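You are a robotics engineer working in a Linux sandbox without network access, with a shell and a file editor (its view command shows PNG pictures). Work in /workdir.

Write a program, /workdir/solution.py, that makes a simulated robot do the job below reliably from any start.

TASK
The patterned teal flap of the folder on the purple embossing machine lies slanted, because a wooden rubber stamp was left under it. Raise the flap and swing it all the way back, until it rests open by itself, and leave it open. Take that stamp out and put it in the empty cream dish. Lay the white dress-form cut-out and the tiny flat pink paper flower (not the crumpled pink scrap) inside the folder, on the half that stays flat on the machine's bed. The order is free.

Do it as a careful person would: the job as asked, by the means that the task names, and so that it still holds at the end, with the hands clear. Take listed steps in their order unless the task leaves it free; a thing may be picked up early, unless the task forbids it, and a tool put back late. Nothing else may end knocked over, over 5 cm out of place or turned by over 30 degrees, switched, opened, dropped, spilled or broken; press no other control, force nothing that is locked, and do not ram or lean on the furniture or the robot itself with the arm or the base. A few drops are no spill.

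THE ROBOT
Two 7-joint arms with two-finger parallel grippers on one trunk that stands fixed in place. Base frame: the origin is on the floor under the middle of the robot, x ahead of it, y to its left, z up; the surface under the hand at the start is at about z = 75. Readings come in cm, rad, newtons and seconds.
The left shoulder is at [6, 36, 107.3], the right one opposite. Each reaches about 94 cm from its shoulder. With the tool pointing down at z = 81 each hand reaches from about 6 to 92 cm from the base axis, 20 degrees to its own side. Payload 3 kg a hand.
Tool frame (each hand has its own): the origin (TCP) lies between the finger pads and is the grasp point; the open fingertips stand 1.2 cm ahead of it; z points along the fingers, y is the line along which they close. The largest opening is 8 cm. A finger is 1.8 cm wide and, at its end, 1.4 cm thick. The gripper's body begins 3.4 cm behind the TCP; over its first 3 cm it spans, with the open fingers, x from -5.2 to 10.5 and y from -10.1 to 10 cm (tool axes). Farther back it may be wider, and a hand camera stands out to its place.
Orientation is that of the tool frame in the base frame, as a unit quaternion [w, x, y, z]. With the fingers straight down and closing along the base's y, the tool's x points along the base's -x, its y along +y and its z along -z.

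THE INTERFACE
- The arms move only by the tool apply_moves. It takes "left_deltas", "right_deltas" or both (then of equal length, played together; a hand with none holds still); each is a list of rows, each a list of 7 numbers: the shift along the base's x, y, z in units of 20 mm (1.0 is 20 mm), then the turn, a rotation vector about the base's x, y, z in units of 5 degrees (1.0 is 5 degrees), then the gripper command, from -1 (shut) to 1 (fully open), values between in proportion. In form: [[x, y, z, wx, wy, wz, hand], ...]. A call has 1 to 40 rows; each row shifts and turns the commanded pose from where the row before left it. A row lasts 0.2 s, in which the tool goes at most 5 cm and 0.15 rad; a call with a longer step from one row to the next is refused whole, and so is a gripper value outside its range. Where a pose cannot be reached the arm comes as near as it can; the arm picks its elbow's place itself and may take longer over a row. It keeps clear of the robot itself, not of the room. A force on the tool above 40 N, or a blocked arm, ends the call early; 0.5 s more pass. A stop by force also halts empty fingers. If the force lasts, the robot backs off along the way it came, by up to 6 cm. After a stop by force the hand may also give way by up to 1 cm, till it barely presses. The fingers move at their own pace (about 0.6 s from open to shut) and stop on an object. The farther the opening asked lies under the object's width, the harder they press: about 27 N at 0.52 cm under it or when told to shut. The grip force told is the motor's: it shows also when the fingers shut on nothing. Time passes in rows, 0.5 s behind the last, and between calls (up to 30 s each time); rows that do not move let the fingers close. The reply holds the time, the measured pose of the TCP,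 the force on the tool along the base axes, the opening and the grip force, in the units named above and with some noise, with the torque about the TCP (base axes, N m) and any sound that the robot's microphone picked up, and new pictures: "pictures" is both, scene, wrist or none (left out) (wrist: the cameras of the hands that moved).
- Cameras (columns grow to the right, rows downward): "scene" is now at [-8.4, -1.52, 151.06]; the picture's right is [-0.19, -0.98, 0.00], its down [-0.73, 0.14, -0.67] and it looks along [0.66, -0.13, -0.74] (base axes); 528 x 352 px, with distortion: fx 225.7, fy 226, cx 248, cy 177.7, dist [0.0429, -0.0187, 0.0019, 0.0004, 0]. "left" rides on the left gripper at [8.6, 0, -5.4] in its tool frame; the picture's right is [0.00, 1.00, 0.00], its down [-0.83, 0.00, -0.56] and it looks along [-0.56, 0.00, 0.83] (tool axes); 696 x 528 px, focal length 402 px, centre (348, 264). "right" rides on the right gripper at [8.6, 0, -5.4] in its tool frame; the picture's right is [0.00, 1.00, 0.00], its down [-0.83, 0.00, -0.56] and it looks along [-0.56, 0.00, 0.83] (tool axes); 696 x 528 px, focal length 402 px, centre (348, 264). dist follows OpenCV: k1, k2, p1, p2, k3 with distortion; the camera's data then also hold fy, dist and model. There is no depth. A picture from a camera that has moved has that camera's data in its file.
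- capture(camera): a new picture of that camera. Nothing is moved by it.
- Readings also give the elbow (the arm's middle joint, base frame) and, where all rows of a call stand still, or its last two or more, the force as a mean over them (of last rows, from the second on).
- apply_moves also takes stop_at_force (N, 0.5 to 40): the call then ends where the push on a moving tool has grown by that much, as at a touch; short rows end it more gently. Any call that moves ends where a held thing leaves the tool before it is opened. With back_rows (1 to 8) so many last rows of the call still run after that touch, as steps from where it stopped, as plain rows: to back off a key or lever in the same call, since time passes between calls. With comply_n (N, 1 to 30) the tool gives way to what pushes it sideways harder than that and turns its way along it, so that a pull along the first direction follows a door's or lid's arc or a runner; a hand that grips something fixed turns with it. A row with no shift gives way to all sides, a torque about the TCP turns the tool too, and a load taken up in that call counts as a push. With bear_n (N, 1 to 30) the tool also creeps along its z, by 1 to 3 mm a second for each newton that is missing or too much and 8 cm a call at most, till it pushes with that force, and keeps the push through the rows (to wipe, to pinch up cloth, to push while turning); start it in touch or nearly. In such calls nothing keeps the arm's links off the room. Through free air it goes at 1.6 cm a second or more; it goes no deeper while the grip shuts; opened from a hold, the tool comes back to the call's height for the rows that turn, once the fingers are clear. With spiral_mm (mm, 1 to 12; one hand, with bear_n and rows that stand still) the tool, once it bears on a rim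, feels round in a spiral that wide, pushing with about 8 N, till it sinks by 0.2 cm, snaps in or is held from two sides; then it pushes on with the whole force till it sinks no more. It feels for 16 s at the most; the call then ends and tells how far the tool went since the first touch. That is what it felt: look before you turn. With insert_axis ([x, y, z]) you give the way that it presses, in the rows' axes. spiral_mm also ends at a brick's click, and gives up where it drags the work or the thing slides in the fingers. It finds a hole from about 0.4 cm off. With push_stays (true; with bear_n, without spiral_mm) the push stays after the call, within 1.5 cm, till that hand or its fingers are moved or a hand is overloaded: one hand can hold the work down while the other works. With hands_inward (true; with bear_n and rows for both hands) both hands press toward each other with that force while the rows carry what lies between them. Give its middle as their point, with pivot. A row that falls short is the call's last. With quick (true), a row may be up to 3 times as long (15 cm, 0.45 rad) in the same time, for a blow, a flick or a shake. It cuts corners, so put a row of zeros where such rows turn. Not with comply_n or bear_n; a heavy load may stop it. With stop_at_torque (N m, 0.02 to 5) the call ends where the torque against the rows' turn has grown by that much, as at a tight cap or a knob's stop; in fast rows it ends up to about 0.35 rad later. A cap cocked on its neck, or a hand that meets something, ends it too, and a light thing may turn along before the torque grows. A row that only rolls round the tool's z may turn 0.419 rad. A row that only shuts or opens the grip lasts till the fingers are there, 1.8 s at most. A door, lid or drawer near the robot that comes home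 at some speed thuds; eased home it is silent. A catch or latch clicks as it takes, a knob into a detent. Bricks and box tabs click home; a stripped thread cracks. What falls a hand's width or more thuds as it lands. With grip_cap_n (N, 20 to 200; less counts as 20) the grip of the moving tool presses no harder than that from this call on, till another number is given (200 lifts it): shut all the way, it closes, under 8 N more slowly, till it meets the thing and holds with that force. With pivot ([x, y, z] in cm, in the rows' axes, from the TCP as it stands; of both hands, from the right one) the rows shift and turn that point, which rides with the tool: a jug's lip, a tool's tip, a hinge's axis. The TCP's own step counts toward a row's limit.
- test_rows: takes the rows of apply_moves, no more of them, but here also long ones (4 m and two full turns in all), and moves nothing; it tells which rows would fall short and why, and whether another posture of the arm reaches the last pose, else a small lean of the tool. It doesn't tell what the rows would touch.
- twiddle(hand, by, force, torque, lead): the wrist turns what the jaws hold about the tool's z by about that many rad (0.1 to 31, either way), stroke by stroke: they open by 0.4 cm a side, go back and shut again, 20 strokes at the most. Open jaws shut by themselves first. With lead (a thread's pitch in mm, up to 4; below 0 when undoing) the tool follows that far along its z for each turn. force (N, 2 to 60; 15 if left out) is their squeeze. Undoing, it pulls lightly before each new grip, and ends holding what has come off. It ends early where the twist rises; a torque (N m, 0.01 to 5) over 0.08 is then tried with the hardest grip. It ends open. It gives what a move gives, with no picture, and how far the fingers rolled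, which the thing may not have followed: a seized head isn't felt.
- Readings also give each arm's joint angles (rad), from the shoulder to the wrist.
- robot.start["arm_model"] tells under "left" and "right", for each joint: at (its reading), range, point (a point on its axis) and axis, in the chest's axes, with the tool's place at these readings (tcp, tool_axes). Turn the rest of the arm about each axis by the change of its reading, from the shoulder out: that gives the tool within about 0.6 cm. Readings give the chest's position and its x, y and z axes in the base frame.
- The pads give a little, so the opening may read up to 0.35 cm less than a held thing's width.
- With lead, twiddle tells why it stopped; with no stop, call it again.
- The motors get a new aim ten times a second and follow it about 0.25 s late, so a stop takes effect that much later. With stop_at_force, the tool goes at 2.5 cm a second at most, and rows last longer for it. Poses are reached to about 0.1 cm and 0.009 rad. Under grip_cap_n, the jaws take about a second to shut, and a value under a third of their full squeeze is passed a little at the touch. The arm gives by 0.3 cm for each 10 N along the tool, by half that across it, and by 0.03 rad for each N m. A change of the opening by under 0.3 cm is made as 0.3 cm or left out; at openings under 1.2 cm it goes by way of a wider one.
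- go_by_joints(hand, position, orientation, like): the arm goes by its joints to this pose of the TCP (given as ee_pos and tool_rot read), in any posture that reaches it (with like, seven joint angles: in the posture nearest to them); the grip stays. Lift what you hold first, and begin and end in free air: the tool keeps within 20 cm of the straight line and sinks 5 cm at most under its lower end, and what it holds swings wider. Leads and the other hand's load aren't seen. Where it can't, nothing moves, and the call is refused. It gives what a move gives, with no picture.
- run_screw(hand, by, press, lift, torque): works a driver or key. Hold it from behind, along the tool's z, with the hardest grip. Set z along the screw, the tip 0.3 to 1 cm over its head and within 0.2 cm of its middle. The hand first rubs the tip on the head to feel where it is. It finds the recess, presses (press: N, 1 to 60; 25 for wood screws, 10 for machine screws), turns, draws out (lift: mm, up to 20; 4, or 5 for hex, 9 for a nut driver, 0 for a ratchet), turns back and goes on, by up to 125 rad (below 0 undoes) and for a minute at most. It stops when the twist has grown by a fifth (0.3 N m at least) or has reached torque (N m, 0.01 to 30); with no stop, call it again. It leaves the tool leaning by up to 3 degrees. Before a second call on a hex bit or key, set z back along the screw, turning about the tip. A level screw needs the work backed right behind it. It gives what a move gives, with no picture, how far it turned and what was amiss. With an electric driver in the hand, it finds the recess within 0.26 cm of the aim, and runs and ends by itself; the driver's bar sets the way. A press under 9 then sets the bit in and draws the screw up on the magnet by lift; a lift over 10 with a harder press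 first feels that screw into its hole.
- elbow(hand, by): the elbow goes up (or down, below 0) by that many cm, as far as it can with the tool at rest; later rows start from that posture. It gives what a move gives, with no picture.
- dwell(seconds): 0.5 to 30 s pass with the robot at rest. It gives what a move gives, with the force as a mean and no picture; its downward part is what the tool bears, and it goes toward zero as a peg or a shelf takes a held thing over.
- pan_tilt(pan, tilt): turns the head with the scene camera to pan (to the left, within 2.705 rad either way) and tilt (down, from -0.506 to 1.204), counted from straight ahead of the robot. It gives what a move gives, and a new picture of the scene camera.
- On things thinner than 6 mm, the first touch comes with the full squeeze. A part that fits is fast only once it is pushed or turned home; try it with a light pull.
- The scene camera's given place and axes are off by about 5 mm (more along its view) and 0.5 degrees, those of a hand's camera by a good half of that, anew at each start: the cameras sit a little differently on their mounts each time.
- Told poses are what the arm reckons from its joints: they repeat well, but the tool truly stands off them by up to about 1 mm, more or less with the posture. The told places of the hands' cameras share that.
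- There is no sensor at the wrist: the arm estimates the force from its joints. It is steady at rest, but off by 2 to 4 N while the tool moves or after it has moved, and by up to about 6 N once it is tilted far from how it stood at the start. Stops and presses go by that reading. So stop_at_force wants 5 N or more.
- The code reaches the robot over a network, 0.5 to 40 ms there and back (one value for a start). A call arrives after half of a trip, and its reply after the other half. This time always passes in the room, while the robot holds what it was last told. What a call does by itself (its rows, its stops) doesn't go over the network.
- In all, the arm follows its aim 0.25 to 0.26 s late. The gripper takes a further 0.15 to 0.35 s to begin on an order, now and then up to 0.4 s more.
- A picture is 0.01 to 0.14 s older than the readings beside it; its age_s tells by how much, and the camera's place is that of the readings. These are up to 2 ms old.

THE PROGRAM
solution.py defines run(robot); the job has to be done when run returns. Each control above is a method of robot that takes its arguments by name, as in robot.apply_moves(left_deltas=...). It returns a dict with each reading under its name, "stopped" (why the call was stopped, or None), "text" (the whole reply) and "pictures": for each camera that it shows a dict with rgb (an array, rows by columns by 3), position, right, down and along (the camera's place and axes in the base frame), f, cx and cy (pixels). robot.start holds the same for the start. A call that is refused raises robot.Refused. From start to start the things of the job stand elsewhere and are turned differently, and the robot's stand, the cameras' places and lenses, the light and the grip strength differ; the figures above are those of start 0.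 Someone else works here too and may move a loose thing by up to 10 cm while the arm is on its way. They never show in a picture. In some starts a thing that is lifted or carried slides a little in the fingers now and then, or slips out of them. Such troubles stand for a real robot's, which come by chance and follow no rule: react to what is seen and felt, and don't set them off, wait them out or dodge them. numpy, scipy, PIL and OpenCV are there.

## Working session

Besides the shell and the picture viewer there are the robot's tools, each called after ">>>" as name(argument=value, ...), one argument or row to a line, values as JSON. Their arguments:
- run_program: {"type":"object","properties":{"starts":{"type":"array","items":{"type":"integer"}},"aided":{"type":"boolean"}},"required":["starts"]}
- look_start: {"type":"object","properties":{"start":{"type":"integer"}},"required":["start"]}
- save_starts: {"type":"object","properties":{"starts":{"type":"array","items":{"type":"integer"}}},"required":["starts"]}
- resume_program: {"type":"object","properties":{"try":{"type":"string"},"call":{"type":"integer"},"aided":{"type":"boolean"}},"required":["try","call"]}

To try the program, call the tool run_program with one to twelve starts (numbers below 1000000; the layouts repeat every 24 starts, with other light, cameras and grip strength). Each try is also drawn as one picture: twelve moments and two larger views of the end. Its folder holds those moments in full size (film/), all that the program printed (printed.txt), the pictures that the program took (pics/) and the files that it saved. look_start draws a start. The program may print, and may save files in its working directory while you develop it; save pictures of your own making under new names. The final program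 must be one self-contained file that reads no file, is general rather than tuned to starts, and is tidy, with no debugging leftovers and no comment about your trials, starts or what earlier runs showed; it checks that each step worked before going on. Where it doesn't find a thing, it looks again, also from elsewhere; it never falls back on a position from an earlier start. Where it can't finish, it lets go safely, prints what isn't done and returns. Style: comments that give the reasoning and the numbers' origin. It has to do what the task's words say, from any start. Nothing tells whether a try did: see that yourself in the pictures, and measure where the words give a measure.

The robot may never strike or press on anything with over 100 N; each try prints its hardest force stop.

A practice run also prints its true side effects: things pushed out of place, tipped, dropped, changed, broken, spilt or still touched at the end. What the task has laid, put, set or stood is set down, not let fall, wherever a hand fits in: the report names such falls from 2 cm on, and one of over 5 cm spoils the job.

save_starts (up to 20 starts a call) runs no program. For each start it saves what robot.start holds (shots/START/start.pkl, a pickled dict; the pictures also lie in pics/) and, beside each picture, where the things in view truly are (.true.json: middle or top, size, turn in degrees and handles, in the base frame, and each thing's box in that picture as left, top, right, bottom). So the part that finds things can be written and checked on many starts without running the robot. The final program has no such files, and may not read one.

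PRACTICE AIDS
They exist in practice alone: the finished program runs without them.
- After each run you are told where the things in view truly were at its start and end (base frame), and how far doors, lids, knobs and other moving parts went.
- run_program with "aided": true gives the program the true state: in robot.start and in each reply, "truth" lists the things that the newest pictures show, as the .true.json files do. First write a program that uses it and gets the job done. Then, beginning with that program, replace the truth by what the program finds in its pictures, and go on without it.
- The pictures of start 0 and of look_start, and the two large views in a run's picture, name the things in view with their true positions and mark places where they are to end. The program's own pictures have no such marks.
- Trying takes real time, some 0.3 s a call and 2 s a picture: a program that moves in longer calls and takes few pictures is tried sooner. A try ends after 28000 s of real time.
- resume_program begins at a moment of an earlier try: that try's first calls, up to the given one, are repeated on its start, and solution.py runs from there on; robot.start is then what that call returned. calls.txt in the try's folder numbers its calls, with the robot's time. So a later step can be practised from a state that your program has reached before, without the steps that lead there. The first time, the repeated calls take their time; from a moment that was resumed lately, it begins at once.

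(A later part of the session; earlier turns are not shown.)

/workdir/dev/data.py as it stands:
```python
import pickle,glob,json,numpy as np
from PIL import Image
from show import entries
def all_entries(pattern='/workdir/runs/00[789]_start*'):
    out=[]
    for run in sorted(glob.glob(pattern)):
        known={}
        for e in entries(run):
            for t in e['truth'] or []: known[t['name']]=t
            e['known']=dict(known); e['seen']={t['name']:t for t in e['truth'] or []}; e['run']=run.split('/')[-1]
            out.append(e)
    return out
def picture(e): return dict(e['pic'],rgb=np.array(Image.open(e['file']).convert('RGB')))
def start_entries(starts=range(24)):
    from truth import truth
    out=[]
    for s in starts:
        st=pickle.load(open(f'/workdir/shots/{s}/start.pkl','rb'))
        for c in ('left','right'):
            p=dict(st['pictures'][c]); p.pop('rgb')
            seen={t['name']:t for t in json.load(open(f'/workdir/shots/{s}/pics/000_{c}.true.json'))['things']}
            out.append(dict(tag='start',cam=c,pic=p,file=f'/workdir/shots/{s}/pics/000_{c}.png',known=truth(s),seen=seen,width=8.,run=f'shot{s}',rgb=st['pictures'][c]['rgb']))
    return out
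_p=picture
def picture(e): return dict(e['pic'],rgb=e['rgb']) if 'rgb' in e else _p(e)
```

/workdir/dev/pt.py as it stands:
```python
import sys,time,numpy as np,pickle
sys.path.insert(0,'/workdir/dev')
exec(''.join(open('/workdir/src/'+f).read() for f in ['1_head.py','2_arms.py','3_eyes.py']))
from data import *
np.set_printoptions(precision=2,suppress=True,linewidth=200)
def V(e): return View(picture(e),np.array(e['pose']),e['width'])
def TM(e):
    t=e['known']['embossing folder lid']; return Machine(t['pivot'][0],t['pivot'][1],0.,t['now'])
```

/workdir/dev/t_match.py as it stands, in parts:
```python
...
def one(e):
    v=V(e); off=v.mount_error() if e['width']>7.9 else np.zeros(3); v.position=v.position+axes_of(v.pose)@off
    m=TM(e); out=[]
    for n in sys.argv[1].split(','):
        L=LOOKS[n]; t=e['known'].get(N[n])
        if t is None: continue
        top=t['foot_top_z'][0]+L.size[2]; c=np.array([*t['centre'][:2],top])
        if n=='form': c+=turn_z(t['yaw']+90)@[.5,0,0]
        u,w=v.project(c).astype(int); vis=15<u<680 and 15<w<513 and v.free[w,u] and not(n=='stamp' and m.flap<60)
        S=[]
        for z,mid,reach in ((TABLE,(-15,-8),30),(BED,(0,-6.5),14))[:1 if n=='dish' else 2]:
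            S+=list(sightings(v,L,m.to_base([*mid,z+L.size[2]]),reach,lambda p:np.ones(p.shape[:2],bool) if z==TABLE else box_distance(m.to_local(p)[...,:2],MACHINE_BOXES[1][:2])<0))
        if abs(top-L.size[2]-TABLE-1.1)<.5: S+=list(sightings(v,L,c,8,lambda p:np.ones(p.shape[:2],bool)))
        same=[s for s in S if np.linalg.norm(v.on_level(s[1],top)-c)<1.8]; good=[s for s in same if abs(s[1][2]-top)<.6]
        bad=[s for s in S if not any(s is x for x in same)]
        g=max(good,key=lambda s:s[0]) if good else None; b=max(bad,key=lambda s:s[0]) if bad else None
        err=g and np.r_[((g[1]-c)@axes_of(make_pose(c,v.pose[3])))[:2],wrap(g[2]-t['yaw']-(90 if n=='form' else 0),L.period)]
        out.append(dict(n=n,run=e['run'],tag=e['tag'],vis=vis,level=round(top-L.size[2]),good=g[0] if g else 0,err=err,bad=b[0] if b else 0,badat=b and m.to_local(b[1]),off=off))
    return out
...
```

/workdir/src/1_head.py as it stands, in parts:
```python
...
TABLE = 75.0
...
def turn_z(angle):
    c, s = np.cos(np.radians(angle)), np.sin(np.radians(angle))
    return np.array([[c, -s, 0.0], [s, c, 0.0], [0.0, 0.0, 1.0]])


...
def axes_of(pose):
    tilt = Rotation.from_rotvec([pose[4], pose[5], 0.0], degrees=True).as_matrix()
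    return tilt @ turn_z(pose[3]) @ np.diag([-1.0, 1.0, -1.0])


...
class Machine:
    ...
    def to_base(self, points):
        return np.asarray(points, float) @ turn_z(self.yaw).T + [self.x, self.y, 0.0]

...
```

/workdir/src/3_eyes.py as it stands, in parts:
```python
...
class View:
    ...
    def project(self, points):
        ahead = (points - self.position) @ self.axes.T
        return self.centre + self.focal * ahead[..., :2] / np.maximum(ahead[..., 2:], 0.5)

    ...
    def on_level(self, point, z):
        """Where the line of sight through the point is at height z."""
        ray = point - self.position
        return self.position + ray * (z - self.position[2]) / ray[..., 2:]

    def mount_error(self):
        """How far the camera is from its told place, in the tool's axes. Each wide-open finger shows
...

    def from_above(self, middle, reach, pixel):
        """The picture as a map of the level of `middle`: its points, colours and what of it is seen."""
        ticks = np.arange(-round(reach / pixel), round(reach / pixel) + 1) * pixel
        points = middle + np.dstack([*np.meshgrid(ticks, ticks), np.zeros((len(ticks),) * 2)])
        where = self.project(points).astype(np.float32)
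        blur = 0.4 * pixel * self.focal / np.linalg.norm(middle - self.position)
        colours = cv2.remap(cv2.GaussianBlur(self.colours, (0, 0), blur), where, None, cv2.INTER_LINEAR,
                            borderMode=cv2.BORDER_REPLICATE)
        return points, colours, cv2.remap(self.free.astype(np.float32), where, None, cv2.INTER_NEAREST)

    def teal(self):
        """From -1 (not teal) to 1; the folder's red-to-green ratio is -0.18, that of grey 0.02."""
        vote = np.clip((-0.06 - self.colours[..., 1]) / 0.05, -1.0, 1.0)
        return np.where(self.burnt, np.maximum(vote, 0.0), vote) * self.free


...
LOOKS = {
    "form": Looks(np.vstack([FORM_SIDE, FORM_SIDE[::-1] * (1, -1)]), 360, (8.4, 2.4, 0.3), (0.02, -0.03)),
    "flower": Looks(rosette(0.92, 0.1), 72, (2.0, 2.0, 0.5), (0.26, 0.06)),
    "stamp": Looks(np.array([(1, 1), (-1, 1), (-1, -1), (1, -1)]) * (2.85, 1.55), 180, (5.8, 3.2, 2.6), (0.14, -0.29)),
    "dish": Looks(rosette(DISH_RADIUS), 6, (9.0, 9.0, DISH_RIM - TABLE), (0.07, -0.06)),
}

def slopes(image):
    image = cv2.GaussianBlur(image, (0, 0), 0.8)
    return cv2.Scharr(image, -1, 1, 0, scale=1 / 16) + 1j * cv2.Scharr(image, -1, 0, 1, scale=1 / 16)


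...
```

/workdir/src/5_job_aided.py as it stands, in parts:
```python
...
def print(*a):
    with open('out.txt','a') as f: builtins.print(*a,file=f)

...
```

```bash
cd /workdir; python3 - <<'E'
s=open('src/3_eyes.py').read()
i=s.index('    def from_above'); j=s.index('    def teal')
s=s[:i]+'''    def sample(self, points, pixel):
        """The colours at a map of points that lie `pixel` cm apart, and which of them are seen."""
        where = self.project(points).astype(np.float32)
        blur = 0.4 * pixel * self.focal / np.linalg.norm(points.mean((0, 1)) - self.position)
        colours = cv2.remap(cv2.GaussianBlur(self.colours, (0, 0), blur), where, None, cv2.INTER_LINEAR,
                            borderMode=cv2.BORDER_REPLICATE)
        return colours, cv2.remap(self.free.astype(np.float32), where, None, cv2.INTER_NEAREST)

'''+s[j:]
i=s.index('def slopes')
s=s[:i]+'''def level_map(middle, reach, pixel):
    ticks = np.arange(-round(reach / pixel), round(reach / pixel) + 1) * pixel
    return middle + np.dstack([*np.meshgrid(ticks, ticks), np.zeros((len(ticks),) * 2)])


def slopes(image):
    """The gradient as complex numbers; a colour ratio's step counts three times that of brightness."""
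    image = cv2.GaussianBlur(image * np.float32([1, 3, 3]) if image.ndim == 3 else image, (0, 0), 0.8)
    return cv2.Scharr(image, -1, 1, 0, scale=1 / 16) + 1j * cv2.Scharr(image, -1, 0, 1, scale=1 / 16)


def stencil(outline, pixel):
    """Weights that average over an outline's inside, and along its rim. Squaring the rim's slope
    doubles its angle, so that bright on dark and dark on bright count alike."""
    half = int(np.abs(outline).max() / pixel) + 4
    fine = np.zeros((8 * half + 4,) * 2, np.float32)
    cv2.fillPoly(fine, [np.round(outline / pixel * 4 + 4 * half + 1.5).astype(np.int32)], 1.0)
    inside = cv2.resize(fine, None, fx=0.25, fy=0.25, interpolation=cv2.INTER_AREA)
    rim = slopes(inside) ** 2
    return inside / inside.sum(), rim / np.abs(rim).sum()


def match(view, colour, outlines, points, pixel, allowed, count):
    """The places in a level map where sharp edges run all round one of the outlines (by yaw) and
    the colour inside is right: (fit, point, yaw), best first. A true thing fits by 0.35 to 0.65."""
    colours, seen = view.sample(points, pixel)
    squares = slopes(colours) ** 2      # the division lets all steps over about 0.15 count alike
    edges = seen * squares.sum(-1) / (cv2.dilate(np.abs(squares).sum(-1), np.ones((5, 5))) + 0.15 ** 2)
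    alike = seen * np.exp(-((colours[..., 1:] - np.float32(colour)) ** 2).sum(-1) / (2 * 0.11 ** 2))

    def mean(image, weights):
        return cv2.filter2D(image, -1, weights, borderType=cv2.BORDER_CONSTANT)

    stencils = {yaw: stencil(outline, pixel) for yaw, outline in outlines.items()}
    fits = np.array([(mean(edges.real, rim.real) + mean(edges.imag, rim.imag)) / np.maximum(mean(seen, np.abs(rim)), 0.7)
                     * np.sqrt(np.clip(mean(alike, inside) / np.maximum(mean(seen, inside), 0.5), 0, 1))
                     for inside, rim in stencils.values()])
    best = fits.max(0)
    best *= allowed & (best == ndimage.maximum_filter(best * allowed, 9))
    found = []
    for v, u in zip(*np.unravel_index(np.argsort(-best, axis=None)[:count], best.shape)):
        # Chance fits lack a side or two: the geometric mean over eight sectors of the rim shows that.
        yaw = list(stencils)[fits[:, v, u].argmax()]
        rim = stencils[yaw][1]
        half = len(rim) // 2
        edge, shown = (np.pad(image, half)[v:v + len(rim), u:u + len(rim)] for image in (edges, seen))
        down, right = np.mgrid[-half:half + 1, -half:half + 1]
        sector = ((np.degrees(np.arctan2(down, right)) - yaw + 22.5) % 360 // 45).astype(int).ravel()
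        weight = np.bincount(sector, (shown * np.abs(rim)).ravel()) + 1e-9
        support = np.maximum(np.bincount(sector, (edge * rim.conj()).real.ravel()) / weight, 0.02)
        evenness = np.exp(np.average(np.log(support), weights=weight)) / np.average(support, weights=weight)
        found.append((best[v, u] * evenness, points[v, u], yaw))
    return sorted(found, key=lambda fit: -fit[0])


def sightings(view, name, middle, reach, allowed):
    """The best fits of a thing whose top is level with `middle`: on a coarse map, then on a fine one."""
    looks = LOOKS[name]

    def turned(yaws):
        return {yaw: looks.outline @ turn_z(yaw)[:2, :2].T for yaw in yaws}

    points = level_map(middle, reach, 0.2)
    coarse = match(view, looks.colour, turned(range(0, looks.period, 12)), points, 0.2, allowed(points), 12)
    for _, point, yaw in [fit for fit in coarse[:3] if fit[0] > 0.1]:
        outlines = turned([0] if name == "dish" else range(yaw - 12, yaw + 13, 2))
        slack = 0.6
        if name == "stamp":     # its sides are of the top's colour, so its outline takes them in
            slack = 1.5
            for turn, top in outlines.items():
                foot = view.on_level(point + np.column_stack([top, [-looks.size[2]] * 4]), point[2]) - point
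                outlines[turn] = cv2.convexHull(np.float32([*top, *foot[:, :2]]))[:, 0]
        near = level_map(point, looks.size[0] / 2 + 3.0, 0.08)
        yield match(view, looks.colour, outlines, near, 0.08, np.linalg.norm(near - point, axis=-1) < slack, 1)[0]


def raised_points(first, second, middle, reach):
    """Points that stand over the table: where the two views' edges agree at a height of 1.5 to
    10 cm, and clearly better than on the table or the floor."""
    pixel = 0.15
    points = level_map(middle, reach, pixel)
    colours, seen = first.sample(points, pixel)
    mine = slopes(colours)

    def common(a, b):
        return cv2.GaussianBlur((a * b.conj()).real.sum(-1), (0, 0), 3.5)

    levels = np.array([0.0, *np.arange(TABLE, TABLE + 10.1, 0.25)])
    strength, agreement = common(mine, mine) + 0.06 ** 2, []
    for z in levels:
        colours, also_seen = second.sample(first.on_level(points, z), pixel)
        theirs = slopes(colours)
        agreement.append(also_seen * common(mine, theirs) / np.sqrt(strength * (common(theirs, theirs) + 0.06 ** 2)))
        if z == TABLE:
            seen = cv2.erode(seen * also_seen, np.ones((9, 9)))
    agreement = np.array(agreement)
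    height, best = levels[agreement.argmax(0)], agreement.max(0)
    sure = (seen > 0) & (best > 0.75) & (best > agreement[:4].max(0) + 0.25) & (height >= TABLE + 1.5)
    sure = ndimage.binary_opening(sure, np.ones((3, 3)))
    return first.on_level(points[sure], height[sure][:, None])
'''
open('src/3_eyes.py','w').write(s)
E
sed -i 's/sightings(v,L,/sightings(v,n,/' dev/t_match.py
cat >> dev/pt.py <<'E'
def VC(e):
    v=V(e); v.position=v.position+axes_of(v.pose)@v.mount_error(); return v
E
cat > dev/t_stereo.py <<'E'
from pt import *
E_=all_entries(sys.argv[1]); ims=[]
for i,e in enumerate(E_):
    if e['tag']==sys.argv[2] and not e['run'].startswith('007') and len(ims)<8:
        a,b=VC(e),VC(E_[i+int(sys.argv[3])]); m=TM(e); mid=m.to_base([-15,-6,TABLE]); t=time.time()
        P=raised_points(a,b,mid,30); print(len(P),round(time.time()-t,1),end='; ')
        uv=a.project(level_map(mid,30,.15)).astype(np.float32); im=cv2.remap(picture(e)['rgb'],uv,None,cv2.INTER_LINEAR)//2+20
        col=cv2.applyColorMap(np.clip((P[:,2]-75)*25,0,255).astype(np.uint8)[:,None],cv2.COLORMAP_JET)[:,0,::-1]
        q=np.round((P[:,:2]-mid[:2]+30)/.15).astype(int); im[q[:,1],q[:,0]]=col; ims.append(im)
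while len(ims)<8: ims.append(ims[0]*0)
Image.fromarray(np.vstack([np.hstack(ims[:4]),np.hstack(ims[4:8])])).save('a.png')
E
cd dev; python3 t_stereo.py '/workdir/runs/00[89]*' first 2 && echo ok
```

```text
4790 0.9; 7579 0.8; 5857 0.8; 5443 0.9; 4653 0.8; 5787 0.9; 5895 0.9; 5333 0.9; ok
```

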